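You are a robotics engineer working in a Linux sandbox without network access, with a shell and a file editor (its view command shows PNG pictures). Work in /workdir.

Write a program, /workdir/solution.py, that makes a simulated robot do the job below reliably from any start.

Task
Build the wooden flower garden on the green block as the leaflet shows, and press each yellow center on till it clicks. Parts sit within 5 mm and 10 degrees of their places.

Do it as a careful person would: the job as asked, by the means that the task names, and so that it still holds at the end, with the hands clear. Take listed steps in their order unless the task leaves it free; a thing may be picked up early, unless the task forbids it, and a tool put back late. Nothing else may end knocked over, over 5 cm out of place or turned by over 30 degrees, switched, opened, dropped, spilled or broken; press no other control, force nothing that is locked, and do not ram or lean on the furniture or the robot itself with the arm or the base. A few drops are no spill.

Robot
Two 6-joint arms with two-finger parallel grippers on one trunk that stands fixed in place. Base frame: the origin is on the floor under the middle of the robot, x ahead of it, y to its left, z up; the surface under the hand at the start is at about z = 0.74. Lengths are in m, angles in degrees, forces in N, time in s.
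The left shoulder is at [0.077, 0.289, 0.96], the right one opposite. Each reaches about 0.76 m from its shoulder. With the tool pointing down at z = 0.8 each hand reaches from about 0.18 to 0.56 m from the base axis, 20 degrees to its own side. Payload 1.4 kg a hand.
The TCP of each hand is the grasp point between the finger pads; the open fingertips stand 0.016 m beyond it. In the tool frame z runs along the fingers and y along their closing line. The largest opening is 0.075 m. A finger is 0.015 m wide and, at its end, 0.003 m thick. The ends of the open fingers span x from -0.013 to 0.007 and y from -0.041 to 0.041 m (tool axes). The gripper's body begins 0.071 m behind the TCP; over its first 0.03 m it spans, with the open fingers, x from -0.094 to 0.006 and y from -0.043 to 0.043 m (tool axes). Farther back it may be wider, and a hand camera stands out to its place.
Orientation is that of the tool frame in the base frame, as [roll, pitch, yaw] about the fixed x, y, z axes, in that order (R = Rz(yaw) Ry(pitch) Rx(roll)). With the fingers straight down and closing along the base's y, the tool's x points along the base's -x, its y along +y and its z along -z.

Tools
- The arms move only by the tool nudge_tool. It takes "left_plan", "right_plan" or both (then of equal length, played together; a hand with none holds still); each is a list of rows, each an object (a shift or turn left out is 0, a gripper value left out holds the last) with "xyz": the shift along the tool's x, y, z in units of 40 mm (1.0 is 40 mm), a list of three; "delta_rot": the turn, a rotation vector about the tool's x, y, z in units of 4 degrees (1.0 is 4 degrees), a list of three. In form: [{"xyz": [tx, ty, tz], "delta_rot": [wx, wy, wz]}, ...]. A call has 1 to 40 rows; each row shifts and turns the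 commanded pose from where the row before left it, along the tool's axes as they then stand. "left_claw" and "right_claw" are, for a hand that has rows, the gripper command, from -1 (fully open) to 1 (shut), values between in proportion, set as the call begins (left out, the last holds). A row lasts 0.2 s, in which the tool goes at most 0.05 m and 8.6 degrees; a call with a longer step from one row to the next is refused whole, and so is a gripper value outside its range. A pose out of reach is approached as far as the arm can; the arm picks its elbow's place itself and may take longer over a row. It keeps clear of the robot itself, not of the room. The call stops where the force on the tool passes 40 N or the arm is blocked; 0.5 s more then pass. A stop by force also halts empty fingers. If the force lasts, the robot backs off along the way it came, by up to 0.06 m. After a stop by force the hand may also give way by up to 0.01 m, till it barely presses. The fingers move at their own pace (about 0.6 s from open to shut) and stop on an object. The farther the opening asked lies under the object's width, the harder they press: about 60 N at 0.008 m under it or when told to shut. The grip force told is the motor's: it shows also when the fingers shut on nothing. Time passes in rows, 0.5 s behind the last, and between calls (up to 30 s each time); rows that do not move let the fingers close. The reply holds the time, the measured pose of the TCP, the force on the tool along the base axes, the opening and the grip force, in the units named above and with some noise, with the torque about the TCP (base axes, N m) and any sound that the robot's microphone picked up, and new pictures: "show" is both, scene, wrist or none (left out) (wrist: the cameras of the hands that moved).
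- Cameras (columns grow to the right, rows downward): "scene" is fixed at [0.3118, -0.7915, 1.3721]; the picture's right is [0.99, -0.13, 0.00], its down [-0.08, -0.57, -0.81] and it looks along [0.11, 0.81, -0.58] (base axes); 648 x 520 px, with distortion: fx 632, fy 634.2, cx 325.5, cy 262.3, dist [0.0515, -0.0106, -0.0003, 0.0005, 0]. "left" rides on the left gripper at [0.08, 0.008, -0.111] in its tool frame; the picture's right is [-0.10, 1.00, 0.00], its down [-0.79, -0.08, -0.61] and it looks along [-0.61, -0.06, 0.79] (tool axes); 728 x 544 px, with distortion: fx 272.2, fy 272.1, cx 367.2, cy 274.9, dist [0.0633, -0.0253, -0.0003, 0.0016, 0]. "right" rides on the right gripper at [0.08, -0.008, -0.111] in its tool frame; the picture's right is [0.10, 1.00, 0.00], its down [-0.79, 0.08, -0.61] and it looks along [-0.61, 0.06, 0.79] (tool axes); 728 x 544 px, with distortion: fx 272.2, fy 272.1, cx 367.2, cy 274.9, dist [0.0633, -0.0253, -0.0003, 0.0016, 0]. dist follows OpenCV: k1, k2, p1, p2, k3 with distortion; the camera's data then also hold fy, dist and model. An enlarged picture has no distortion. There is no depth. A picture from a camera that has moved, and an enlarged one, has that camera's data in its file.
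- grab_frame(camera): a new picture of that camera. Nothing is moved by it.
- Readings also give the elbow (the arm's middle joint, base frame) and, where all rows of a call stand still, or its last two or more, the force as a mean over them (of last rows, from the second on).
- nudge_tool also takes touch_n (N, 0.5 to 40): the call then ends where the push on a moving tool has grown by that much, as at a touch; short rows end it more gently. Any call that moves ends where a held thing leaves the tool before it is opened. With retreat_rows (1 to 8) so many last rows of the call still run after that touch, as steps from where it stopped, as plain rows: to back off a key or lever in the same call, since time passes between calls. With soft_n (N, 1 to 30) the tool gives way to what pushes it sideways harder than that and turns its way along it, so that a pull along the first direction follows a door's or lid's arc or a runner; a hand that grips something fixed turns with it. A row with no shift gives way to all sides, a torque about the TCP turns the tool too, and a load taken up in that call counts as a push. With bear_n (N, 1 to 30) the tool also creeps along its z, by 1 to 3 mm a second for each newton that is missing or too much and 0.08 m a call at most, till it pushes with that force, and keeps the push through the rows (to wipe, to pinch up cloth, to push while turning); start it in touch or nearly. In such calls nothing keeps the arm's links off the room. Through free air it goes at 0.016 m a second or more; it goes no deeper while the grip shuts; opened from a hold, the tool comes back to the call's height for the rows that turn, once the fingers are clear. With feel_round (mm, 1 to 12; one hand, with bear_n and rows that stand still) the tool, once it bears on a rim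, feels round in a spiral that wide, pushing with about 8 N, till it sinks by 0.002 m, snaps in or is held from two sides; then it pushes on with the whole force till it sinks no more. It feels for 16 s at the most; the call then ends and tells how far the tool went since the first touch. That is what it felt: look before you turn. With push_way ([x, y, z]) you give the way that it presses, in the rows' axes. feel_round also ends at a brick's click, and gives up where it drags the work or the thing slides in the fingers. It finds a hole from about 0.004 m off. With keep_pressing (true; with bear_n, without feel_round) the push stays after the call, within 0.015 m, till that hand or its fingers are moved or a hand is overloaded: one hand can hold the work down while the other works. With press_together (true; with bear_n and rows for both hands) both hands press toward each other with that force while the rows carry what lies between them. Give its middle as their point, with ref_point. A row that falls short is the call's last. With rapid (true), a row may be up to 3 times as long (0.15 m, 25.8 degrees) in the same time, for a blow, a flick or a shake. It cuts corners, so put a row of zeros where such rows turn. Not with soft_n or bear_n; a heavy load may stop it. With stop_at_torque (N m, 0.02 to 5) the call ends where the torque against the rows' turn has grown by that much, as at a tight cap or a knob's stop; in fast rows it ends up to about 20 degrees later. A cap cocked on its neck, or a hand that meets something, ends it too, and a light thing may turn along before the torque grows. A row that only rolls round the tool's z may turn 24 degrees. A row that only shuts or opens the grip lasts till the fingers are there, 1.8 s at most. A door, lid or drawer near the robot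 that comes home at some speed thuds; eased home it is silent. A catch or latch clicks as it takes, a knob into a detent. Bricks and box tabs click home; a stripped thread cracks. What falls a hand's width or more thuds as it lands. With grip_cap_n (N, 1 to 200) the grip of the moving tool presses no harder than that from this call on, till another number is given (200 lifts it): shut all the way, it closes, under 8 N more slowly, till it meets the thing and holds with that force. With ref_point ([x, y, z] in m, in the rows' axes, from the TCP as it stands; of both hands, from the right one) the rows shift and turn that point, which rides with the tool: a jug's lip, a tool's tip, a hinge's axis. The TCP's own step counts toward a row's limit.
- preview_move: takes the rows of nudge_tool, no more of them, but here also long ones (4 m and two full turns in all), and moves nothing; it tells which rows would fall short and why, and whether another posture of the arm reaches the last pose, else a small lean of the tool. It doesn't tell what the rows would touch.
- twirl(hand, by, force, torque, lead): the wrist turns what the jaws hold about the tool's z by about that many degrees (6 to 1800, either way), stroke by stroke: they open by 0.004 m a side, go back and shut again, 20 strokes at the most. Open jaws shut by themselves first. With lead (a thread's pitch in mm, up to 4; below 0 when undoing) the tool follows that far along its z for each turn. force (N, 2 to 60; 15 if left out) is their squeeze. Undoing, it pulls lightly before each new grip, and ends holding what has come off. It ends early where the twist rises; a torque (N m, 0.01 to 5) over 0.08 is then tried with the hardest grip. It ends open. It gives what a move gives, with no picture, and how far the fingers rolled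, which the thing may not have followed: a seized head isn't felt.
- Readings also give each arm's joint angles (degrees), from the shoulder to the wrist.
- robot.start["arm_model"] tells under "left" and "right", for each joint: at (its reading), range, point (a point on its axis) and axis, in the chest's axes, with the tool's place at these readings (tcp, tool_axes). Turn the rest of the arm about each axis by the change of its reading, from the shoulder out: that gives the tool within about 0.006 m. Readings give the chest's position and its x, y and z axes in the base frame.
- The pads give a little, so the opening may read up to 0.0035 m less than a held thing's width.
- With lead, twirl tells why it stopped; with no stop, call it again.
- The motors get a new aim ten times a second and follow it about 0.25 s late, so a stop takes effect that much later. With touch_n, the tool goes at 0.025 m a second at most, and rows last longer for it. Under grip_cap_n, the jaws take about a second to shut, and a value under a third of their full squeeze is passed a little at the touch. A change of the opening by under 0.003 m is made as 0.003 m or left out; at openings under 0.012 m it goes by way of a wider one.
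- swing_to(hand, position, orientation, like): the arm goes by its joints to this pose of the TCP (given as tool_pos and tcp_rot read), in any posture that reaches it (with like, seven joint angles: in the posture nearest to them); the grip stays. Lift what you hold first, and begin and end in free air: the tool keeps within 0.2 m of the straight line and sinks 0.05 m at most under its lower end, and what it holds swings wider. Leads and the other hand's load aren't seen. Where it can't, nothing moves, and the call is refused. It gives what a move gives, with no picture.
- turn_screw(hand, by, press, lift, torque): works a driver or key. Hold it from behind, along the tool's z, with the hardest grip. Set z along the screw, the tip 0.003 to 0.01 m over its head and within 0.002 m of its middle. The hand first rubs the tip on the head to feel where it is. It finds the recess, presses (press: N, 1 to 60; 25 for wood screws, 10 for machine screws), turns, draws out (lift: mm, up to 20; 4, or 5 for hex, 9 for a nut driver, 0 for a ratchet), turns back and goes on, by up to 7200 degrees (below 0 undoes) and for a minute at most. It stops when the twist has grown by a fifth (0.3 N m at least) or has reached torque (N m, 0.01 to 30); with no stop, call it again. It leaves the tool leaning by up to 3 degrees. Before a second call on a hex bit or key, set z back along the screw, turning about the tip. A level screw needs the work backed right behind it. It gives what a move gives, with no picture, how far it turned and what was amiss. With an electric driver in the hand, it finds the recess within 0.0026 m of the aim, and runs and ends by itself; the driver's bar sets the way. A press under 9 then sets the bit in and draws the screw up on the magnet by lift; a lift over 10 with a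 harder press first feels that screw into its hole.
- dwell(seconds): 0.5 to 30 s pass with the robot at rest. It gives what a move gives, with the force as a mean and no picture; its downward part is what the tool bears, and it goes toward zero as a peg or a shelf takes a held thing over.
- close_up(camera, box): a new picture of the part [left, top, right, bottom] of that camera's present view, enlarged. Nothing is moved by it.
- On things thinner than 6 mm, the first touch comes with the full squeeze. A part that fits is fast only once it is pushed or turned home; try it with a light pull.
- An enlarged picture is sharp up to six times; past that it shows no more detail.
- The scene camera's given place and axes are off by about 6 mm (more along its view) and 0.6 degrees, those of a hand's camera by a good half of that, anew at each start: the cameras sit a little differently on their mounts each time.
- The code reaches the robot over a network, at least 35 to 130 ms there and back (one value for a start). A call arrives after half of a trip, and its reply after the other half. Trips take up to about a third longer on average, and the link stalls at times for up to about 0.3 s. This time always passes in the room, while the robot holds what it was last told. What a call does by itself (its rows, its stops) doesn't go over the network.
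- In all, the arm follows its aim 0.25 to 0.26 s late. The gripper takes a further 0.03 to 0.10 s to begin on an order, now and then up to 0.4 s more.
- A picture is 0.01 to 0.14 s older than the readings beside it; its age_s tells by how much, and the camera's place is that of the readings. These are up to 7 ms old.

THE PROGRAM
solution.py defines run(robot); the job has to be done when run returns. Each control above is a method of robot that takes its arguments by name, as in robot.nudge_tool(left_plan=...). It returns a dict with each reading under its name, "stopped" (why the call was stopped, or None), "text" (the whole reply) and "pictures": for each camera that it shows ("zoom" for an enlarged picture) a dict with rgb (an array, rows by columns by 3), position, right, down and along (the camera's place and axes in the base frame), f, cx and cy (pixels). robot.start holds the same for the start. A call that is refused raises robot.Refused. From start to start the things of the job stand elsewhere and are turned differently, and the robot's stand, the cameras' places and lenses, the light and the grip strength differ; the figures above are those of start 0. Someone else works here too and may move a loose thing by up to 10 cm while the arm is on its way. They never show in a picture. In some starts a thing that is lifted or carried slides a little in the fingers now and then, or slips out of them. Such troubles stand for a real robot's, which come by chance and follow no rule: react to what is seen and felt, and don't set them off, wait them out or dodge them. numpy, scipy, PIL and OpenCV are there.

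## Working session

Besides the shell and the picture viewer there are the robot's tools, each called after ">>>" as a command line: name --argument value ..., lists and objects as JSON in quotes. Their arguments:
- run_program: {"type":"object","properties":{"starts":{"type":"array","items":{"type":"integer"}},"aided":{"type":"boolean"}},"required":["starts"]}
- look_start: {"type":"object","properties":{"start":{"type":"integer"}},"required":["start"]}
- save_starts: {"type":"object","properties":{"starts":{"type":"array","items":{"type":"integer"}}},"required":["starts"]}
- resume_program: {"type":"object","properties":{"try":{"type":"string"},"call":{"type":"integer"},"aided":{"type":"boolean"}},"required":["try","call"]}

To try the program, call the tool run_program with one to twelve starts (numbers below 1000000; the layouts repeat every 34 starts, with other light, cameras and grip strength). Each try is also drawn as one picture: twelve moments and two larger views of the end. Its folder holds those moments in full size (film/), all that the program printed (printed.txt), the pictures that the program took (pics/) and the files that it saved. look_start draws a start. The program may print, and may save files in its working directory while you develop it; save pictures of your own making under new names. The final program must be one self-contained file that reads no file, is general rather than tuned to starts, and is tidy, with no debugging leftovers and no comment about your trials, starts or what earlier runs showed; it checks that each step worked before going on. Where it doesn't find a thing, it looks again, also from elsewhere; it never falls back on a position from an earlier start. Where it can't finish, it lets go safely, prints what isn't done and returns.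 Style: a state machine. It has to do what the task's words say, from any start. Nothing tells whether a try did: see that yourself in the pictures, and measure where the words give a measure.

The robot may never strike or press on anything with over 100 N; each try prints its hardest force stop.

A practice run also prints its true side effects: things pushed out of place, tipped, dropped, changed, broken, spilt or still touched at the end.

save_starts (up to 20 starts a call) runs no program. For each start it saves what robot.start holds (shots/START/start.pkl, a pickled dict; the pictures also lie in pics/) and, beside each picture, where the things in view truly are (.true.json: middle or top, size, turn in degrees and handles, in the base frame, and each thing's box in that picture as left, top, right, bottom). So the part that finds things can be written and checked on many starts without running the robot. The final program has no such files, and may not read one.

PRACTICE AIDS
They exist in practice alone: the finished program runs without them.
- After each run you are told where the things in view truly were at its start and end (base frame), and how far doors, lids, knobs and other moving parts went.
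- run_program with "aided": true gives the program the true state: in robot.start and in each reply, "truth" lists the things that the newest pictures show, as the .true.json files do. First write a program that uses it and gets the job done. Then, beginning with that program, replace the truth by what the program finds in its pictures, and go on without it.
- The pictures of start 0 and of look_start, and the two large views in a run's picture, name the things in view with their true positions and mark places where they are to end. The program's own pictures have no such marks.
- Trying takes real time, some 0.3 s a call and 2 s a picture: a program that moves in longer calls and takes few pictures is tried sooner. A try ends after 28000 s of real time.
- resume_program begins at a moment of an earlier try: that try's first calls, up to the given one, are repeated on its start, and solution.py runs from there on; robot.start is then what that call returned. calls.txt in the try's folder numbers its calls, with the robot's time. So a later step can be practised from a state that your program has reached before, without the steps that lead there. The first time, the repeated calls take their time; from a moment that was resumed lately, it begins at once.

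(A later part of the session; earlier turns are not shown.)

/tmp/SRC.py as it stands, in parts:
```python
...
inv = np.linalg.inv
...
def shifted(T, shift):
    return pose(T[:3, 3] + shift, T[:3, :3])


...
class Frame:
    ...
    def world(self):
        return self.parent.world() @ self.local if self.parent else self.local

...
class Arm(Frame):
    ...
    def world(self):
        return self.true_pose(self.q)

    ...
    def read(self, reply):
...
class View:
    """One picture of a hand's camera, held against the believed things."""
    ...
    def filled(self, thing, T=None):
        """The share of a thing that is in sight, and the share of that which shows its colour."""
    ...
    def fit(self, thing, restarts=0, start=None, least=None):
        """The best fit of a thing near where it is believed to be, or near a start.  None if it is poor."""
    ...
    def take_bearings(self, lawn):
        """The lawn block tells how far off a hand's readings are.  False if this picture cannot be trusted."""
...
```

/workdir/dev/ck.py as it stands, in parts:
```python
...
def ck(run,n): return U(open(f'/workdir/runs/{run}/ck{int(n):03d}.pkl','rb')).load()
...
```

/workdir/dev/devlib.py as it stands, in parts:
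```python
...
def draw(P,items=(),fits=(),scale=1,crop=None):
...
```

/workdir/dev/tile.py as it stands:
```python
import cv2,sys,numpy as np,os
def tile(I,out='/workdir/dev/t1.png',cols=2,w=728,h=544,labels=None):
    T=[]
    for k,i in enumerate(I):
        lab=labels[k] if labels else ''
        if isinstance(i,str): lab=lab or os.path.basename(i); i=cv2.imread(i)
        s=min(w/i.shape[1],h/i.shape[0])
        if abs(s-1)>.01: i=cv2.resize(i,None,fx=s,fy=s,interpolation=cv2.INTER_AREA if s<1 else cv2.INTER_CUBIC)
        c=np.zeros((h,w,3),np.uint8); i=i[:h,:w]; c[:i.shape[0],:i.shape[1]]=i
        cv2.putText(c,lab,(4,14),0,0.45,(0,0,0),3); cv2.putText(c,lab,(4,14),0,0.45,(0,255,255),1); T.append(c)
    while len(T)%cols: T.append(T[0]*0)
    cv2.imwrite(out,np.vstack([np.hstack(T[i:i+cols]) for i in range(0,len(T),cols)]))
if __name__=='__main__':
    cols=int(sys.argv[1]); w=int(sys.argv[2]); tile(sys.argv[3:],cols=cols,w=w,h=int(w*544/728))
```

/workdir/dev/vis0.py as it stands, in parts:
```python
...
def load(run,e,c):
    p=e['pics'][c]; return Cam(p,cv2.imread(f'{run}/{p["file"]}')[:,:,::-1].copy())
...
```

```bash
cd /workdir; sed -n 291,540p src/j_machine.py
```

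```text
        hand.fingers(0)
        if not -4.5 * MM < hand.opening - grip.width < 3 * MM:
            raise Setback(f'the fingers missed the {part.name}')
        miss = pose_twist(inv(hand.world()) @ T) * [1, 0, 1, 0, 1, 0]  # the pads square up the rest
        self.origin = part.handy()
        part.put(hand, twist_pose(miss) @ inv(grip.T), np.zeros((6, 6)))
        hand.load, packed, part.packed, part.fallen = part, part.packed, False, False
        hand.loosen(0.5)
        if part.placed:
            return self.straighten
        if packed:  # it would jam in the holder unless it stands upright
            foot = apply(part.world(), HOLE_DEPTH / 2 * MM * UP) - (HOLE_DEPTH / 2 - 2) * MM * UP
            hand.glide(pose(foot, rot_z(yaw_of(part.world()))) @ inv(part.local), 0.004)
            hand.lift(HOLE_DEPTH * MM, stride=0.006)
            self.holder.stir(3, 3)
        hand.lift(HOVER - packed * HOLE_DEPTH * MM)
        return self.carry

    def carry(self):
        """Bring the part to where the camera sees both it and what it goes onto."""
        hand, part, step, grip, spot = self.hand, self.part, self.step, self.haul.grip, self.haul.spot
        if spot is None:
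            goal = step.goal()
            way = room_for(part, self.things, onto=step.base).best(hand, part, goal, grip, step)
        else:
            goal, way = spot, room_for(part, self.things).best(hand, part, spot, grip)
        self.target, self.turn = way.T @ grip.T, yaw_of(inv(goal) @ way.T)
        poses = sight_poses(hand, step, self.tool_at(step.depth)) if spot is None else [self.tool_at(0.03)]
        self.sights += 1
        if way.cost >= NEVER or not poses or self.sights > 10:
            return self.put_away if spot is None else self.let_go
        hand.travel(hand.reach(poses[self.blind % min(len(poses), 6)]), show='wrist')
        return self.sight if spot is None else self.set_down

    def sight(self):
        """Measure the held part and what it goes onto in the same pictures."""
        hand, part, step = self.hand, self.part, self.step
        view, expected = hand.view(), step.goal()
        self.unsettle(step)
        if not view.take_bearings(self.lawn):
            raise Setback('the lawn is not in sight')
        if norm(step.goal()[:3, 3] - expected[:3, 3]) > 0.02:
            return self.carry
        if self.blind:
            hand.see_load(view, 1 + min(self.blind, 3))
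        self.glance(view, step)
        close = hand.close_up(view, self.meeting())
        held = hand.see_load(close)
        riders = [other.part for other in self.flower(step) if 'blossom' in other.name]
        riders = [close.observe(rider, 6) for rider in riders]
        base = close.observe(step.base, 15)
        if not held or 'stem' in part.name and self.blind < 3 and not held.confirms(np.zeros(3), 4.2 * MM):
            self.blind += 1
            return self.carry
        tip = (step.seat[2, 3] + step.depth) * UP
        if step.base is not self.lawn and not any(riders) and not (base and base.confirms(tip, 2.9 * MM)):
            self.blind += 1
            return self.carry
        for thing in [part] + [other.part for other in self.flower(step)]:
            view.observe(thing, 3)
        tips = apply(inv(part.local), finger_shape(round(hand.opening / MM), False).corners)
        slid = tips[:, 2].min() < -1.0 * MM and step.force or tilt_of(self.haul.grip.T @ part.local) > 20 * DEG
        return self.put_away if slid else self.line_up

    def line_up(self):
        """Hold the part just over the mouth, and make sure of it in a last look."""
        hand, part, step = self.hand, self.part, self.step
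        self.hover(step.depth, (1.0, 1.5))
        view = hand.view()
        hand.loosen(0.15)
        if not view.accept(self.lawn, view.fit(self.lawn, 2, least=0.5)) and view.filled(self.lawn)[0] > 0.4:
            return self.back_out
        close = hand.close_up(view, self.meeting())
        if not close.accept(part, close.fit(part, 3, least=part.kind.support - 0.1)):
            return self.back_out
        close.observe(step.base, 3)
        for other in self.flower(step):
            (close if 'blossom' in other.name else view).observe(other.part, 2)
        return self.enter

    def enter(self):
        """Lower the part bit by bit, and feel from how far it sinks whether it goes on."""
        step, last = self.step, 3 * MM if self.step.force else -0.7 * MM
        self.hand.clicks = 0
        for gate, tries in step.gates:
            if gate < step.depth and not self.sink(gate + 3.2 * MM) or not self.get_through(gate, tries):
                return self.back_out
        heights = gate - np.array([11.5, 21, 31]) * MM
        if not all(self.sink(height) for height in [*heights[heights > last + 2 * MM], last]):
            return self.back_out
        return self.press if step.force else self.release

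    def back_out(self):
        """Lift the part clear, to measure everything afresh from another side."""
        self.hand.glide(self.tool_at(self.step.depth + 14 * MM), 0.01)
        self.hand.loosen(0.4)
        self.blind, self.aside = self.blind + 1, np.zeros(3)
        return self.carry

    def press(self):
        """Press a center on along its stem, harder and harder, until it clicks."""
        hand, along = self.hand, -self.step.goal()[:3, 2]
        force = 0
        while force < 37 and not hand.clicks:
            force += 3
            if not hand.bear(self.tool_at(self.offset()[2] - 0.6 * MM), force * along):
                break
            self.aside = self.aside - 0.6 * (self.offset() + self.aside) * [1, 1, 0]  # against drifting sideways
        for force in np.linspace(force * (not hand.adrift), 0, 4)[1:]:
            self.aside = self.aside * 0.4 * (not hand.adrift)
            hand.bear(self.tool_at(self.offset()[2] + 1.2 * MM), force * along)
        return self.release if hand.clicks else self.back_out

    def straighten(self):
        """Turn a part that is on about its stem, and put it down on its seat."""
        hand, part, step = self.hand, self.part, self.step
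        hand.see_load(hand.view())
        free = step is self.flower(step)[-1] and not step.force  # then it is lifted, to leave its stem at rest
        yaw, height, arc = yaw_of(inv(step.goal()) @ part.world()), self.offset()[2] + 1.5 * MM * free, []
        for self.turn in np.linspace(yaw, yaw + part.spin, 6):
            arc.append(hand.reach(self.tool_at(height)))
        hand.move(arc, 0.006, free=False)
        hand.glide(self.tool_at(-0.3 * MM), 0.004)
        return self.release

    def release(self):
        hand, part, step = self.hand, self.part, self.step
        hand.fingers(self.haul.grip.slack)
        part.put(step.base, step.seat, step.play())
        hand.load, hand.burden, part.placed, step.part = None, np.zeros(6), True, part
        for other in self.flower(step):
            other.verdict, other.looks, other.doubts = None, 0, 0
        hand.lift(max(step.depth + 0.015, HOVER), show='wrist')
        return self.check

    def inspect(self):
        """Go and look at a part that is on, from a new side each time."""
        self.step.looks += 1
        return self.check if self.look_at(self.step.part, 2 * self.step.looks - 2) else self.choose

    def check(self):
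        """Judge how the step's part sits, and all else that shares its stem."""
        hand, steps = self.hand, self.flower(self.step)
        view = hand.view()
        self.unsettle(self.step)
        if not view.take_bearings(self.lawn):
            return self.choose
        self.glance(view, self.step)
        parts = [apply(step.part.world(), step.part.shape.corners) for step in steps[len(steps) > 1:]]
        close = hand.close_up(view, np.vstack(parts))
        view.observe(steps[0].part, 6)
        for step in steps[::-1]:
            part = step.part
            part.doubt(spread([0, 0, 2], 0))
            spins = step.base is not self.lawn and part.kind.symmetry < ROUND
            if close.accept(part, self.spun_fit(close, step) if spins else close.fit(part, 12)):
                error = inv(step.seat) @ part.local
                step.twist = wrap(yaw_of(error), 2 * np.pi / part.kind.symmetry) * spins
                high = error[2, 3] > 3.5 * MM and not step.force  # a center has clicked
                step.verdict, step.doubts = 'askew' if abs(step.twist) > 6 * DEG or high else 'good', 0
            elif len(steps) > 1 and step is steps[0]:
                step.verdict = steps[1].verdict and 'good'
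            else:
                sight, coloured = view.filled(part)
                step.doubts += sight > 0.5 and coloured < 0.25
                if step.doubts >= 2:
                    step.part, step.verdict = None, None
                    part.lose()
        return self.choose

    def put_away(self):
        """Give up on this grip, and choose a place for the part: where it came from, or else a free spot."""
        hand, part, space = self.hand, self.part, room_for(self.part, self.things)
        hand.mishaps.append(self.target)
        places = [T for rest in part.kind.rests + part.kind.tumbles for T in spots(part, self.things, rest)]
        options = (space.best(hand, part, T, self.haul.grip) for T in [self.origin] + places)
        way = next((way for way in options if way.cost < 12 and space.gap(part.shape, way.T) > -HOLE_DEPTH * MM), None)
        self.haul = self.haul._replace(spot=way.T if way else self.origin)
        self.sights, self.setbacks = 0, self.setbacks + 1
        return self.carry if way else self.let_go

    def set_down(self):
        """Put the part on its spot."""
        hand, part, spot = self.hand, self.part, self.haul.spot
        view = hand.view()
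        view.review()
        hand.see_load(hand.close_up(view, apply(part.world(), part.shape.corners)))
        hand.settle(self.tool_at(0.021), self.tool_at(0.03))
        hand.glide(self.tool_at(-1.5 * MM), 0.006)
        hand.fingers(self.haul.grip.wide)
        hand.load, part.fallen = None, bool(part.kind.tumbles) and tilt_of(spot) > 15 * DEG
        part.lay(settled(spot), 3, 5)
        if part.name in HOLDER_PLACES and part.upright:
            part.eyes, part.packed = [], True
        hand.lift(HOVER)
        return self.choose

    def let_go(self):
        """With nowhere to put the part, lower it onto whatever is below and open the fingers."""
        hand, part = self.hand, self.hand.load
        drop = part.cloud()[:, 2].min() - TABLE
        hand.send([shifted(hand.aim, -down * UP) for down in np.arange(0.005, drop + 0.006, 0.005)], touch_n=8)
        hand.fingers(self.haul.grip.wide)
        hand.load, part.placed, part.fallen = None, False, True
        part.lay(part.world(), 10, 10)
        hand.withdraw()
        return self.choose

    def recover(self):
        """Get clear, and go on from what the hand still holds."""
        hand, part = self.hand, self.hand.load
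        if part and part.placed:
            return self.release
        if part and not hand.holding:
            hand.load = None
            part.lose()
            part.lay(pose([*part.world()[:2, 3], TABLE]))
        else:
            hand.mishaps.append(self.target)
        if hand.squeeze > 10 and not hand.load:
            hand.fingers(self.haul.grip.wide)
        if hand.world()[2, 3] < 0.98:
            hand.withdraw()
        if hand.load:
            return self.carry if self.setbacks < PATIENCE else self.let_go
        hand.view().review()
        return self.choose

    def finish(self):
        for hand in self.hands.values():
            self.hand = hand
            hand.park()
        faults = {'Not put on': [step for step in self.steps if not step.part],
                  'Askew': [step for step in self.steps if step.part and step.verdict == 'askew'],
                  'Put on but not checked': [step for step in self.steps if step.part and not step.verdict]}
        for fault, steps in faults.items():
            if steps:
                print(f'{fault}:', ', '.join(step.name for step in steps))


def run(robot):
    gardener = Gardener(robot)
    gardener.run(gardener.survey)
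```

```bash
cd /workdir; cat dev/trace.py; cat dev/s.sh; cat dev/ck.py; cat dev/fv.py; cat dev/xlib.py; ls runs/032_start6 | head -30
```

```text
# dev wrapper: traces states, fits and moves; checkpoints for resume
import copy
TN={'fence':'picket fence','lawn':'lawn block','holder':'stem block','toadstool':'wooden toadstool','leaf':'leaf pair','center':'flower center'}
OUT=open('trace.txt','w'); G=[None]
def say(*a): print(*a,file=OUT,flush=True)
def fm(x,n=1): return '['+' '.join(('%.'+str(n)+'f')%v for v in x)+']'
Spy.__getstate__=lambda s:{'x':0}
Spy.__setstate__=lambda s,d:None
def _ga(s,name):
    if name.startswith('__') or name=='r': raise AttributeError(name)
    def f(**k):
        r=getattr(s.r,name)(**k); s.note(name,k,r); return r
    return f
Spy.__getattr__=_ga
_fit=View.fit
def fit(self,thing,restarts=0,start=None,least=None):
    made=[]; F=globals()['Fit']
    class Rec(F):
        def __init__(s,*a,**k): F.__init__(s,*a,**k); made.append(s)
    globals()['Fit']=Rec
    try: r=_fit(self,thing,restarts,start,least)
    finally: globals()['Fit']=F
    b=r or max(made,key=lambda f:f.count); g=G[0]
    if g and (thing is g.part or thing.placed or thing.name=='lawn'):
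        n=max(i for i,e in enumerate(LOG) if e['pics'] and abs(next(iter(e['pics'].values()))['f']-self.picture.f)<.01)
        LOG[n]['extra'].setdefault('fits',[]).append(dict(name=thing.name,ok=r is not None,T=b.T,guess=b.guess,prior=inv(b.trust),start=start,restarts=restarts,screens=[(next((t.name for t in self.things if t.shape is sh),round(self.hand.opening/MM)),T) for sh,T in self.screens(thing) if sh is not HOLES and sh is not TRUNK_PLATE]))
        say('    #%d %s %s f%d sup %.2f n%d d%s s%s'%(n,'fit' if r else 'FAIL',thing.name,self.picture.f,b.support,b.count,fm(vec(inv(b.guess)@b.T)),fm(sig(b.cov),2)))
    return r
View.fit=fit
_send=Arm.send
def send(self,aims,still=0,**o):
    r=_send(self,aims,still,**o); g=G[0]; t=self.reply['text']
    ex=' '.join(l for l in t.split('\n') if not l.startswith(('left','right','chest','time','stops so')) and 'ictur' not in l)[:200]
    if g and g.now in('line_up','enter','straighten','release','press','grip','set_down') or not r:
        say('    @%d t%.0f'%(len(LOG)-1,self.reply['time']),'off',fm((g.offset()+g.aside)/MM) if self.load and g.step else fm(self.world()[:3,3]/MM),'F',fm(self.force),'op %.1f sq %.0f'%(self.opening/MM,self.squeeze),'' if r else 'STOP',ex if (not r or 'heard' in t) else '')
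    return r
Arm.send=send
def wrap_state(name):
    f=getattr(Gardener,name)
    def g(self):
        self.now=name; G[0]=self
        if name in CHECKPOINTS: rf,self.refusal=self.refusal,None; pickle.dump(self,open('ck%03d.pkl'%(len(LOG)-1),'wb')); self.refusal=rf
        say('%s @%d t%.0f'%(name.upper(),len(LOG)-1,self.hand.reply['time']),*(('%s %s lean %.0f x%.0f cost %.1f%s'%(self.part.name,self.haul.hand.name,self.haul.grip.lean/DEG,self.haul.grip.T[0,3]/MM,self.haul.cost,' RELAY'*(self.haul.spot is not None)),) if name=='approach' else (self.trouble,) if name=='recover' else ()))
        if name=='choose': say('    ',''.join('.?#P'[int(t.found)+int(t.certain)+int(t.placed)] for t in self.things))
        if name=='choose' and sum(s.part is not None for s in self.steps)>=LIMIT: return self.finish
        if name=='enter': say('    =off',fm((self.offset()+self.aside)/MM),'tilt %.1f'%(tilt_of(self.step.goal())/DEG))
        r=f(self)
        if name=='check': say('    =chk',' '.join('%s:%s'%(s.name[:3]+s.name[-1],'?' if not s.verdict else ('!'*(s.verdict!='good')+'%.0f/%.0f'%(wrap(yaw_of(s.part.local),2*np.pi/s.part.kind.symmetry)/DEG if s.part.kind.symmetry<ROUND else tilt_of(s.part.local)/DEG,(s.part.local[2,3]-s.seat[2,3])/MM))) for s in self.flower(self.step)))
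        return r
    g.__name__=name; setattr(Gardener,name,g)
CHECKPOINTS=('choose',); LIMIT=99; RESUME=None; PATCH=lambda g:None
for _n in [n for n in('survey','choose','search','approach','grip','carry','sight','line_up','enter','back_out','straighten','press','release','check','set_down','recover','finish','inspect','put_away','let_go') if hasattr(Gardener,n)]: wrap_state(_n)
def run(robot):
    import types; m=types.ModuleType(__name__); m.__dict__.update(globals()); sys.modules[__name__]=m
    R=Spy(robot)
    try:
        if RESUME:
            g=pickle.load(open(RESUME,'rb'))
            for h in g.hands.values(): h.robot=R
            for t in g.things: t.__dict__.setdefault('spin',0.0)
            for st in g.steps: st.__dict__.setdefault('fixes',0); st.__dict__.setdefault('twist',0.); st.gentle=st.base.name!='lawn' and st.name!='leaf'
            g.__dict__.setdefault('tries',collections.Counter())
            PATCH(g); g.refusal=R.Refused; g.run(g.choose)
        else: g=Gardener(R); g.run(g.survey)
    finally: R.dump()
#!/bin/sh
# sh dev/s.sh RUN [from to] : compact trace without the harmless hidden-stem fails
python3 /workdir/dev/sm.py "$@" | sed -E 's/ !(shor|midd|long)#[0-9]+\(\.[0-9]+\)//g; s/(\*-?[0-9]+N\([^)]*\))( \*-?[0-9]+N\([^)]*\))+/\1/g' | cut -c1-${W:-330}
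from devlib import *
import types,io
class Spy: 
    def __setstate__(s,d): pass
class U(pickle.Unpickler):
    def find_class(s,m,n):
        return globals()[n] if n in globals() and m.split('.')[0] not in('numpy','scipy','builtins','collections','copyreg','functools') else super().find_class(m,n)
def ck(run,n): return U(open(f'/workdir/runs/{run}/ck{int(n):03d}.pkl','rb')).load()
def hs(h): return 'None' if h is None or h.hand is None else '%s %s lean %.0f cost %.1f%s'%(h.part.name,h.hand.name,h.grip.lean/DEG,h.cost,'' if h.spot is None else ' RELAY %s'%(h.spot[:2,3]*1000).round())
# python3 dev/fv.py [-w WIDTH] RUN:N[:name] ...  redo logged fits with the current code and draw them
from devlib import *
_L={}
def log(run):
    if run not in _L: _L[run]=pickle.load(open(f'/workdir/runs/{run}/log.pkl','rb'))
    return _L[run]
def scr(f): return [(KINDS[n].shape if isinstance(n,str) else finger_shape(n,True),T) for n,T in f['screens']]
def refit(run,n,f,P=None,**k):
    P=P or pic('/workdir/runs/'+run,log(run)[n]); return Fit(P,KINDS[f['name']].shape,f['guess'],f['prior'],scr(f),**k)
if __name__=='__main__':
    A=sys.argv[1:]; W=480
    if A[0]=='-w': W=int(A[1]); A=A[2:]
    ims=[]
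    for a in A:
        run,n,*nm=a.split(':'); n=int(n); e=log(run)[n]; P=pic('/workdir/runs/'+run,e)
        fs=[f for f in e['extra'].get('fits',[]) if not nm or nm[0] in f['name']]; fs=list({f['name']:f for f in fs}.values())
        F=[refit(run,n,f,P,start=f['T'] if np.trace(f['prior'][:3,:3])>4e-4 else None) for f in fs]
        for f,x in zip(fs,F): print(a,f['name'],'sup %.2f n%d'%(x.support,x.count),vec(inv(x.guess)@x.T))
        crop=(0,0,P.width,P.height)
        if nm and fs and P.f<300:
            px=P.project(apply(F[0].T,KINDS[fs[0]['name']].shape.points)); c=(px.max(0)+px.min(0))/2; r=max(np.ptp(px,axis=0).max()*.6,30); c=np.clip(c,[r*4/3,r],[P.width-r*4/3,P.height-r]); crop=(c[0]-r*4/3,c[1]-r,c[0]+r*4/3,c[1]+r)
        k=max(1,round(W/(crop[2]-crop[0])))
        ims.append(cv2.resize(draw(P,fits=F,scale=k,crop=crop),(W,W*3//4),interpolation=cv2.INTER_AREA))
    c=min(len(ims),max(1,1460//W)); ims+=[ims[0]*0]*(-len(ims)%c)
    cv2.imwrite('/workdir/dev/t1.png',np.vstack([np.hstack(ims[i:i+c]) for i in range(0,len(ims),c)]))
import sys,pickle,time,os
LOG=[]
class Spy:
    """dev wrapper: logs all calls (pictures as files)"""
    def __init__(s,robot): s.r=robot; s.start=robot.start; s.Refused=robot.Refused; s.tag=''; s.note('start',{},robot.start)
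    def note(s,name,k,r):
        e={a:b for a,b in r.items() if a!='pictures'}
        e['pics']={c:dict(p) for c,p in r.get('pictures',{}).items()}
        for c,p in e['pics'].items():
            p['file']=f'i{len(LOG):03d}_{c}.png'; cv2.imwrite(p['file'],p.pop('rgb')[:,:,::-1],[16,1])
        e.update(call=name,kw=k,tag=s.tag,extra={}); LOG.append(e)
    def dump(s): pickle.dump(LOG,open('log.pkl','wb'))
    def __getattr__(s,name):
        def f(**k):
            r=getattr(s.r,name)(**k); s.note(name,k,r); return r
        return f
def truth(reply):
    T={}
    for t in reply.get('truth',[]): T.setdefault(t['name'],[]).append(t)
    return T
np.set_printoptions(precision=2,suppress=True,linewidth=170,sign=' ',floatmode='fixed')
def vec(T): x=pose_twist(T); return np.r_[x[:3]/MM,x[3:]/DEG]
def sig(c): s=np.sqrt(np.abs(np.diag(c))); return np.r_[s[:3]/MM,s[3:]/DEG]
calls.txt
ck010.pkl
ck093.pkl
ck100.pkl
ck103.pkl
ck104.pkl
ck106.pkl
ck122.pkl
ck125.pkl
ck127.pkl
ck142.pkl
ck192.pkl
ck261.pkl
ck281.pkl
ck298.pkl
ck338.pkl
ck368.pkl
ck380.pkl
ck381.pkl
ck406.pkl
ck456.pkl
ck540.pkl
ck554.pkl
ck559.pkl
ck561.pkl
ck565.pkl
ck567.pkl
ck595.pkl
ck608.pkl
ck625.pkl
```

```bash
cd /workdir; grep -n "" runs/032_start6/trace.txt | awk -F: '$1>0' | grep -n -E "\b(40[0-9]|41[0-9]|42[0-9]|43[0-9]|44[0-9]|45[0-9])\b" | cut -c1-220 | head -70
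```

```text
164:164:    @96 t187 off [452.8 -263.3 823.9] F [-1.0 -0.3 0.7] op 50.0 sq 0  
165:165:    @97 t189 off [451.8 -263.4 786.0] F [0.0 -0.7 -0.5] op 50.0 sq 0  
400:400:    #105 FAIL toadstool f272 sup 0.50 n8 d[12.1 -29.3 33.0 2.2 0.5 -0.6] s[4.14 8.73 5.24 8.42 7.09 8.68]
401:401:    #105 FAIL toadstool f272 sup 0.43 n9 d[-6.7 37.3 -18.7 3.4 0.7 -0.9] s[5.72 11.53 4.78 20.74 7.68 10.13]
402:402:    #105 FAIL toadstool f272 sup 0.53 n9 d[2.6 -4.4 7.4 0.1 -1.5 -0.0] s[6.34 5.19 4.27 5.84 4.67 8.52]
403:403:    #105 FAIL toadstool f272 sup 0.53 n9 d[-0.5 -1.4 0.4 -11.8 1.2 3.1] s[6.55 2.25 6.08 5.73 5.04 8.54]
404:404:    #105 FAIL toadstool f272 sup 0.53 n9 d[0.2 -20.2 4.1 -18.4 2.0 4.8] s[6.16 7.51 4.14 9.02 7.21 8.75]
405:405:    #105 FAIL toadstool f272 sup 0.53 n9 d[0.2 1.6 -0.7 9.1 -0.6 -2.7] s[5.99 8.16 3.40 9.91 7.12 8.76]
406:406:    #105 FAIL toadstool f272 sup 0.50 n10 d[10.5 70.2 31.2 5.0 -1.5 -1.5] s[3.77 6.72 2.59 5.92 4.32 8.45]
407:407:    #105 FAIL toadstool f272 sup 0.44 n8 d[18.4 2.2 57.5 -7.2 -0.9 2.1] s[2.57 4.31 6.88 3.84 4.06 8.45]
408:408:    #105 FAIL toadstool f272 sup 0.29 n4 d[3.0 -5.0 9.3 0.1 0.1 -0.0] s[5.26 16.03 10.54 23.88 7.98 10.69]
409:409:    #105 FAIL toadstool f272 sup 0.53 n9 d[2.4 2.6 7.2 7.0 -0.7 -2.0] s[5.88 4.11 3.78 3.70 4.26 8.37]
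410:410:    #105 FAIL toadstool f272 sup 0.44 n8 d[-3.5 -40.7 -12.3 2.4 -0.4 -0.7] s[5.63 9.81 3.36 16.29 7.48 9.53]
411:411:    #105 FAIL toadstool f272 sup 0.44 n8 d[3.0 -5.0 5.6 8.0 -3.1 -2.5] s[3.93 7.17 2.73 12.20 5.19 9.01]
412:412:    #105 FAIL toadstool f272 sup 0.53 n8 d[-11.0 -9.9 -21.6 -2.1 4.6 0.5] s[2.65 3.64 6.28 3.38 2.98 8.38]
413:413:    #105 FAIL toadstool f272 sup 0.29 n4 d[-3.6 -5.5 -11.0 0.1 -0.1 -0.0] s[5.48 16.01 10.75 23.81 7.99 10.69]
414:414:    #105 FAIL toadstool f272 sup 0.29 n4 d[-0.8 -4.2 -11.0 -10.5 -1.5 1.9] s[4.98 8.24 10.78 12.56 7.54 9.05]
415:415:    #105 FAIL toadstool f272 sup 0.58 n11 d[-2.1 19.0 -7.2 12.2 -0.4 -3.8] s[2.68 5.42 4.36 3.30 2.45 8.29]
416:416:    #105 FAIL toadstool f272 sup 0.61 n11 d[-0.4 37.0 11.0 39.9 5.1 -10.5] s[3.01 5.50 3.27 5.85 3.29 8.51]
417:417:    #105 FAIL toadstool f272 sup 0.60 n9 d[3.3 -0.8 12.4 -20.1 -0.1 5.3] s[5.93 2.23 4.46 2.91 4.68 8.43]
418:418:    #105 FAIL toadstool f272 sup 0.43 n6 d[3.5 1.7 12.2 -4.3 0.3 1.1] s[6.45 3.88 6.26 6.51 7.77 8.56]
419:419:    #105 FAIL toadstool f272 sup 0.59 n10 d[-0.1 -8.6 -8.3 -5.3 -3.5 1.5] s[2.36 2.11 5.96 2.96 2.86 8.28]
420:420:    #105 FAIL toadstool f272 sup 0.62 n10 d[1.9 -14.6 -2.9 -27.5 -5.3 7.3] s[2.86 3.80 5.22 3.03 3.61 8.29]
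421:421:    #105 FAIL toadstool f272 sup 0.62 n10 d[2.3 12.4 -3.6 4.6 -5.9 -1.5] s[2.81 3.68 5.03 3.45 3.71 8.30]
422:422:    #105 FAIL toadstool f272 sup 0.33 n5 d[-4.5 8.3 -14.1 0.1 -0.0 -0.0] s[6.10 19.99 9.75 23.59 7.98 10.65]
423:423:    #105 FAIL toadstool f272 sup 0.53 n9 d[1.3 4.3 5.4 -2.3 0.9 0.8] s[5.04 4.83 1.70 7.08 5.74 8.56]
424:424:    #105 FAIL toadstool f272 sup 0.67 n12 d[2.8 -16.2 14.8 -29.9 1.9 7.4] s[5.45 1.37 3.52 2.78 5.92 8.42]
425:425:    #105 FAIL toadstool f272 sup 0.63 n12 d[3.7 1.0 12.1 3.9 2.4 -1.0] s[5.54 1.34 3.52 2.15 4.22 8.21]
426:426:    #105 FAIL toadstool f272 sup 0.56 n9 d[2.1 8.7 6.8 16.9 -0.7 -4.8] s[5.86 3.19 2.67 3.86 5.62 8.25]
427:427:    #105 FAIL toadstool f272 sup 0.56 n9 d[1.0 9.3 -6.7 13.6 -4.5 -3.6] s[4.61 5.72 1.15 8.41 5.83 8.71]
428:428:    #105 FAIL toadstool f272 sup 0.59 n10 d[3.5 -33.7 5.4 -38.0 -4.1 10.6] s[2.56 3.29 5.94 5.01 3.32 8.37]
429:429:    #105 FAIL toadstool f272 sup 0.38 n5 d[2.5 0.9 -19.5 -2.0 -0.2 -0.1] s[5.52 16.41 3.02 23.50 7.94 8.21]
430:430:    #105 FAIL toadstool f272 sup 0.56 n10 d[-2.7 38.2 23.8 -17.6 -2.9 -1.3] s[5.05 8.88 1.37 12.84 7.11 8.04]
431:431:    #105 FAIL toadstool f272 sup 0.40 n6 d[-0.6 10.8 2.7 -5.3 -0.8 -0.3] s[5.17 8.67 5.95 14.70 7.48 8.10]
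432:432:    #105 FAIL toadstool f272 sup 0.53 n9 d[0.0 30.4 86.0 28.0 6.3 1.8] s[4.50 9.39 4.80 9.12 5.40 8.05]
433:433:    #105 FAIL toadstool f272 sup 0.39 n7 d[-10.1 21.2 122.3 -0.1 -0.9 -0.1] s[4.11 1.92 8.62 8.14 4.96 8.06]
434:434:    #105 FAIL toadstool f272 sup 0.53 n8 d[-0.8 -8.0 14.8 -1.7 -1.9 -0.3] s[4.17 4.01 5.48 4.00 4.10 8.01]
435:435:    #105 FAIL toadstool f272 sup 0.59 n10 d[-10.9 -65.0 79.5 9.5 -1.2 1.0] s[4.64 8.06 3.87 9.02 5.19 8.02]
436:436:    #105 FAIL toadstool f272 sup 0.58 n7 d[5.1 72.2 -33.5 8.0 -1.2 0.5] s[5.19 6.84 1.51 9.58 6.47 7.94]
437:437:    #105 FAIL toadstool f272 sup 0.50 n8 d[1.5 -30.7 -10.8 -21.4 0.9 -2.8] s[5.73 2.96 7.32 4.90 7.49 8.00]
438:438:    #105 FAIL toadstool f272 sup 0.53 n9 d[9.3 -59.0 -96.4 -8.3 -1.6 -0.6] s[4.81 1.60 7.78 3.67 3.85 8.03]
439:439:    #105 FAIL toadstool f272 sup 0.33 n6 d[0.5 21.7 -5.1 10.5 -0.6 0.7] s[4.28 1.88 8.98 6.89 5.52 8.04]
440:440:    #105 FAIL toadstool f272 sup 0.47 n8 d[1.2 3.3 -0.0 7.6 -2.8 0.6] s[4.41 5.82 6.10 5.79 4.99 7.96]
441:441:    #105 FAIL toadstool f272 sup 0.37 n7 d[-3.4 -17.9 66.3 -14.6 1.3 -1.1] s[5.44 10.49 3.16 12.94 7.40 8.07]
442:442:    #105 FAIL toadstool f272 sup 0.40 n6 d[1.6 88.9 -10.9 1.0 -0.0 0.1] s[5.56 9.28 10.34 14.45 7.53 8.11]
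443:443:    #105 FAIL toadstool f272 sup 0.07 n1 d[-0.3 -16.1 2.4 -0.9 0.1 -0.1] s[7.44 15.33 57.18 24.17 7.99 8.25]
444:444:    #105 FAIL toadstool f272 sup 0.40 n6 d[-0.7 -8.7 8.2 -3.2 -0.0 -0.3] s[5.78 3.38 10.76 7.43 7.84 8.05]
445:445:    #105 FAIL toadstool f272 sup 0.41 n7 d[-0.7 -3.6 5.5 4.1 0.1 0.4] s[5.37 6.09 8.81 14.64 6.25 8.10]
446:446:    #105 FAIL toadstool f272 sup 0.31 n5 d[-0.1 18.7 -1.6 2.6 0.5 0.3] s[5.21 11.14 2.71 18.64 7.20 8.14]
447:447:    #105 FAIL toadstool f272 sup 0.50 n8 d[-1.5 -83.4 3.3 14.1 3.1 1.1] s[4.98 9.58 5.11 15.05 6.85 8.08]
448:448:    #105 FAIL toadstool f272 sup 0.33 n5 d[0.6 -8.1 1.2 -6.9 -1.8 -0.4] s[4.68 6.39 9.64 9.96 6.60 8.07]
449:449:    #105 fit toadstool f272 sup 0.82 n18 d[-9.4 2.1 -8.1 4.4 15.1 0.9] s[4.28 0.66 2.01 1.38 4.70 7.90]
450:450:    #105 FAIL toadstool f272 sup 0.64 n9 d[0.2 21.4 -5.3 19.6 0.6 1.3] s[5.57 2.80 4.20 3.95 7.43 7.96]
451:451:    #105 FAIL toadstool f272 sup 0.47 n7 d[0.7 -1.7 -8.9 1.1 0.4 0.1] s[5.40 8.71 3.03 14.70 7.54 8.09]
452:452:    #105 FAIL toadstool f272 sup 0.47 n7 d[0.5 7.6 -4.2 8.6 -0.1 0.7] s[5.17 6.66 2.13 9.03 7.18 8.06]
453:453:    #105 FAIL toadstool f272 sup 0.62 n10 d[-1.4 8.8 12.0 1.9 0.7 0.3] s[4.14 3.24 3.79 2.72 3.81 7.97]
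454:454:    #105 FAIL toadstool f272 sup 0.50 n7 d[1.2 16.7 31.7 25.0 2.5 0.2] s[4.09 4.69 6.52 5.14 4.79 8.01]
455:455:    #105 FAIL toadstool f272 sup 0.53 n8 d[-1.7 -4.9 16.7 5.4 -0.3 0.3] s[5.06 3.71 4.85 5.83 7.59 7.94]
456:456:    #105 FAIL toadstool f272 sup 0.62 n10 d[-2.1 -27.9 12.7 -19.7 2.7 -1.5] s[4.91 6.97 1.30 10.44 6.62 8.03]
457:457:    #105 FAIL toadstool f272 sup 0.38 n6 d[0.4 -7.1 -4.1 -0.3 -0.2 -0.0] s[5.25 7.04 2.42 13.11 7.41 8.10]
458:458:    #105 fit toadstool f272 sup 0.96 n22 d[-14.2 -26.3 1.4 -27.8 25.4 -1.9] s[3.74 0.69 1.62 1.00 2.33 7.22]
459:459:    #105 FAIL toadstool f272 sup 0.47 n8 d[-0.4 25.4 5.6 -4.4 0.4 -0.4] s[5.48 6.45 4.09 9.94 7.45 8.05]
776:776:    @196 t449 off [450.2 -414.4 927.1] F [-0.8 -1.0 0.5] op 26.2 sq 0  
777:777:    @197 t450 off [452.8 -412.5 935.1] F [-1.6 -0.3 -0.4] op 26.2 sq 0  
778:778:    @198 t451 off [448.1 -412.6 925.1] F [0.9 0.7 0.2] op 26.2 sq 0  
779:779:    @199 t452 off [451.6 -412.8 932.8] F [-0.3 0.1 -0.2] op 26.2 sq 0  
780:780:    @200 t454 off [449.4 -412.9 924.8] F [-1.4 0.7 0.9] op 26.2 sq 0  
781:781:    @201 t455 off [452.8 -412.7 932.2] F [-0.9 -1.3 0.0] op 26.2 sq 0  
782:782:    @202 t457 off [450.6 -410.9 923.3] F [0.2 0.6 0.3] op 26.2 sq 0  
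783:783:    @203 t459 off [452.0 -413.8 887.4] F [0.7 0.2 0.4] op 26.2 sq 0  
```

```bash
cd /workdir; awk '/^CHOOSE @406/,/^CHOOSE @456/' runs/032_start6/trace.txt | grep -v "^    @" | grep -v -E "stem f|lawn f" | cut -c1-170 | head -50; cat dev/devlib.py | head -60; python3 - <<'E'
import pickle
L=pickle.load(open('/workdir/runs/032_start6/log.pkl','rb'))
for n in range(400,458):
    e=L[n]
    if e['pics']: print(n,e['call'],list(e['pics']),round(next(iter(e['pics'].values()))['f']))
E
```

```text
CHOOSE @406 t800
     ##PPPP###PP#####
APPROACH @406 t800 leaf right lean 15 x-0 cost 3.3
    #407 fit leaf f272 sup 1.00 n85 d[-0.2 -0.1 -0.0 -0.1 0.0 0.0] s[0.10 0.27 0.38 0.23 0.21 0.27]
    #408 fit leaf f1632 sup 0.99 n537 d[0.1 0.1 0.2 0.1 0.0 0.0] s[0.03 0.15 0.21 0.24 0.23 0.17]
GRIP @408 t806
    #413 fit leaf f272 sup 1.00 n102 d[1.1 -0.5 -0.4 -0.1 -0.1 0.1] s[0.09 0.29 0.27 0.25 0.21 0.23]
CARRY @415 t817
SIGHT @416 t820
    #417 fit leaf f1222 sup 0.99 n371 d[0.1 0.2 -0.1 0.3 -0.1 0.1] s[0.05 0.22 0.20 0.42 0.28 0.32]
    #417 fit leaf f1222 sup 0.99 n374 d[0.1 0.2 -0.1 0.4 -0.2 0.0] s[0.05 0.23 0.21 0.45 0.37 0.41]
    #416 fit leaf f272 sup 0.97 n84 d[0.0 0.0 -0.0 0.2 0.0 0.0] s[0.11 0.23 0.21 0.41 0.28 0.32]
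LINE_UP @417 t820
    #421 fit leaf f1474 sup 1.00 n449 d[0.0 0.0 0.0 0.1 0.0 -0.0] s[0.04 0.17 0.16 0.33 0.24 0.26]
ENTER @421 t825
    =off [-0.9 0.7 61.9] tilt 0.4
RELEASE @453 t871
CHECK @455 t875
    #455 fit leaf f272 sup 1.00 n51 d[0.2 0.4 -0.1 -1.2 -0.4 0.1] s[0.11 0.20 0.31 0.87 0.93 0.58]
    #456 fit leaf f1634 sup 1.00 n354 d[0.2 0.3 -0.4 -0.2 -0.2 -0.2] s[0.03 0.16 0.27 0.57 0.52 0.31]
    =chk midm:0/0 leaf:-0/-0
CHOOSE @456 t875
import sys,pickle,json,glob,os,time; sys.path.insert(0,'/workdir/dev')
_src=''.join(open(f).read() for f in sorted(glob.glob('/workdir/src/*.py')))
open('/tmp/SRC.py','w').write(_src)
exec(compile(_src,'/tmp/SRC.py','exec'),globals())
from tile import tile
from scipy.optimize import least_squares
np.set_printoptions(precision=2,suppress=True,linewidth=170,sign=' ',floatmode='fixed')
def pic(run,e,c=None):
    p=dict(e['pics'][c] if c else next(iter(e['pics'].values()))); p['rgb']=cv2.imread(f'{run}/{p["file"]}')[:,:,::-1]; return Picture(p)
def vec(T): x=pose_twist(T); return np.r_[x[:3]/MM,x[3:]/DEG]
def sig(c): s=np.sqrt(np.diag(c)); return np.r_[s[:3]/MM,s[3:]/DEG]
def rp(e,h='right'): return pose(e[h+'_tool_pos'],Rotation.from_euler('xyz',e[h+'_tcp_rot'],degrees=True).as_matrix())
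def draw(P,items=(),fits=(),scale=1,crop=None):
    im=np.uint8(P.rgb[:,:,::-1]).copy()
    if scale!=1: im=cv2.resize(im,None,fx=scale,fy=scale,interpolation=cv2.INTER_CUBIC)
    S=lambda p:tuple(np.int32(np.round(((np.asarray(p)+.5)*scale-.5)*16)).tolist())
    for sh,T in items:
        for p in Outline(P,sh,T).pixels: cv2.circle(im,S(p),6,(255,255,0),-1,16,4)
    for f in fits:
        if f.expected<6: continue
        o=f.outline
        for p,n,d in zip(o.pixels,o.normals,f.offsets):
            if np.isfinite(d): cv2.line(im,S(p),S(p+n*d*5),(0,0,255) if abs(d)>3*f.grain else (255,255,0),1,16,4)
            else: cv2.circle(im,S(p),14,(255,0,255),-1,16,4)
    if crop is not None: l,t,r,b=[max(0,int(v*scale)) for v in crop]; im=im[t:b,l:r]
    return im
405 nudge_tool ['right'] 272
406 close_up ['zoom'] 1632
407 nudge_tool ['right'] 272
408 close_up ['zoom'] 1632
413 grab_frame ['right'] 272
416 nudge_tool ['right'] 272
417 close_up ['zoom'] 1222
420 grab_frame ['right'] 272
421 close_up ['zoom'] 1474
455 nudge_tool ['right'] 272
456 close_up ['zoom'] 1635
```

```bash
cd /workdir; export OMP_NUM_THREADS=1; rm -f dev/t1.png; cat > dev/q1.py <<'E'
from ck import *
run='032_start6'
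g=ck(run,406); L=pickle.load(open(f'/workdir/runs/{run}/log.pkl','rb'))
h=g.hands['right']; e=L[407]; h.read(e)
d=dict(e['pics']['right']); d['rgb']=cv2.imread(f'/workdir/runs/{run}/'+d['file'])[:,:,::-1]
v=View(h,d,g.things)
v.take_bearings(g.lawn)
items=[]
for t in g.things:
    if t.found and not t.placed:
        print(t.name,(t.world()[:3,3]*1000).round(),t.certain,v.filled(t),bool(v.fit(t)))
        items.append((t.shape,inv(h.camera.world())@t.world()))
cv2.imwrite('/workdir/dev/t1.png',draw(v.picture,items,scale=2))
E
python3 dev/q1.py
```

```text
lawn [ 325.00 -181.00  766.00] True (np.float64(0.008333333333333333), np.float64(1.0)) True
holder [ 382.00 -398.00  764.00] True (0.0, 0.0) False
pink blossom [ 447.00  203.00  740.00] True (0.0, 0.0) False
purple blossom [406.00  -7.00 740.00] True (np.float64(1.0), np.float64(0.10084033613445378)) False
red blossom [ 458.00 -113.00  740.00] True (np.float64(1.0), np.float64(0.08403361344537816)) True
leaf [ 544.00 -144.00  740.00] True (np.float64(1.0), np.float64(0.9916666666666667)) True
leaf [ 533.00   57.00  740.00] True (np.float64(0.7416666666666667), np.float64(1.0)) True
center [ 367.00  207.00  740.00] True (0.0, 0.0) False
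center [ 457.00   73.00  740.00] True (0.0, 0.0) False
center [496.00 -53.00 740.00] True (np.float64(0.016666666666666666), np.float64(1.0)) False
```

View /workdir/dev/t1.png

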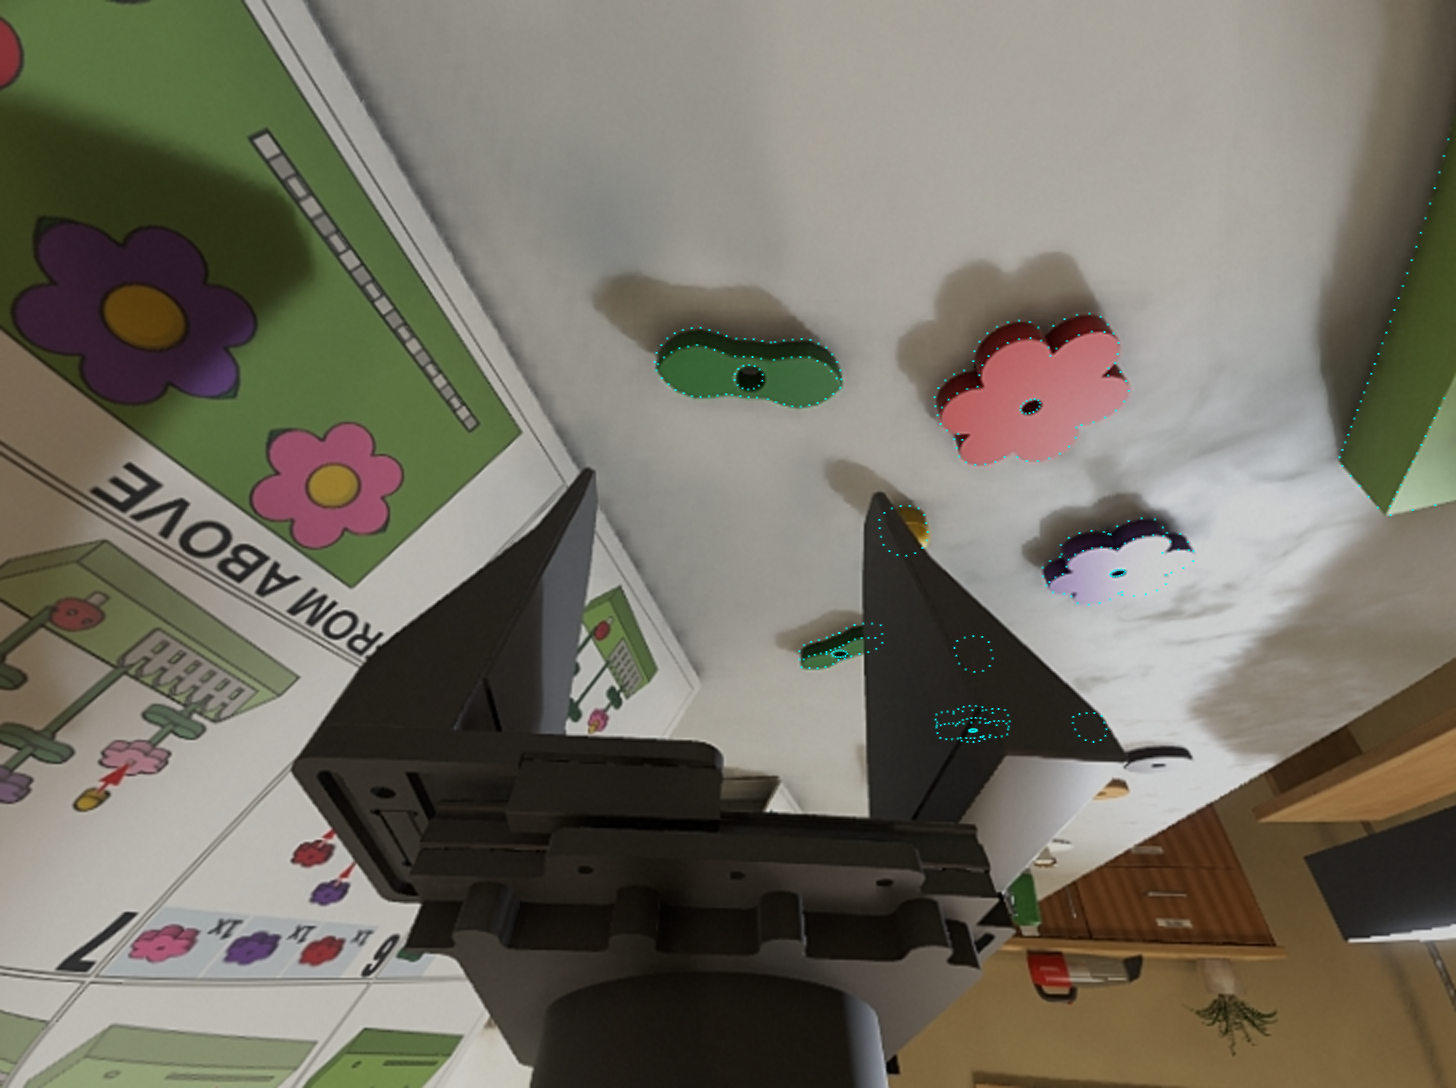

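```bash
cd /workdir; export OMP_NUM_THREADS=1; cat dev/ed.py; cat >> dev/q1.py <<'E'
t=[t for t in g.things if t.name=='purple blossom'][0]
f=v.fit(t,least=0.05); print(f and (f.support,f.count))
for dx,dy in ((.06,0),(-.06,0),(0,.06),(-.04,-.06),(.1,-.2)):
    T=t.local.copy(); t.local=shifted(T,[dx,dy,0]); f=v.fit(t,least=0.01); print(dx,dy,v.filled(t),f and (f.support,f.count)); t.local=T
E
python3 dev/q1.py | tail -6
```

```text
def sub(f,a,b,n=1):
    s=open(f).read(); assert s.count(a)>=1,(f,a); open(f,'w').write(s.replace(a,b) if n==0 else s.replace(a,b,n))
def cut(f,a,b,new):
    s=open(f).read(); i=s.index(a); j=s.index(b,i) if b else len(s); open(f,'w').write(s[:i]+new+s[j:])
A,B,C,D,E,F,G,H,I,J=['/workdir/src/'+n+'.py' for n in 'a_geometry b_shapes c_vision d_belief e_arm f_things g_sight h_plan i_crew j_machine'.split()]
(np.float64(0.6779661016949152), 40)
0.06 0 (np.float64(0.6218487394957983), np.float64(0.0)) None
-0.06 0 (np.float64(1.0), np.float64(0.0)) (np.float64(0.23404255319148937), 11)
0 0.06 (np.float64(1.0), np.float64(0.0)) None
-0.04 -0.06 (np.float64(0.907563025210084), np.float64(0.0)) None
0.1 -0.2 (np.float64(0.7899159663865546), np.float64(0.0)) None
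```

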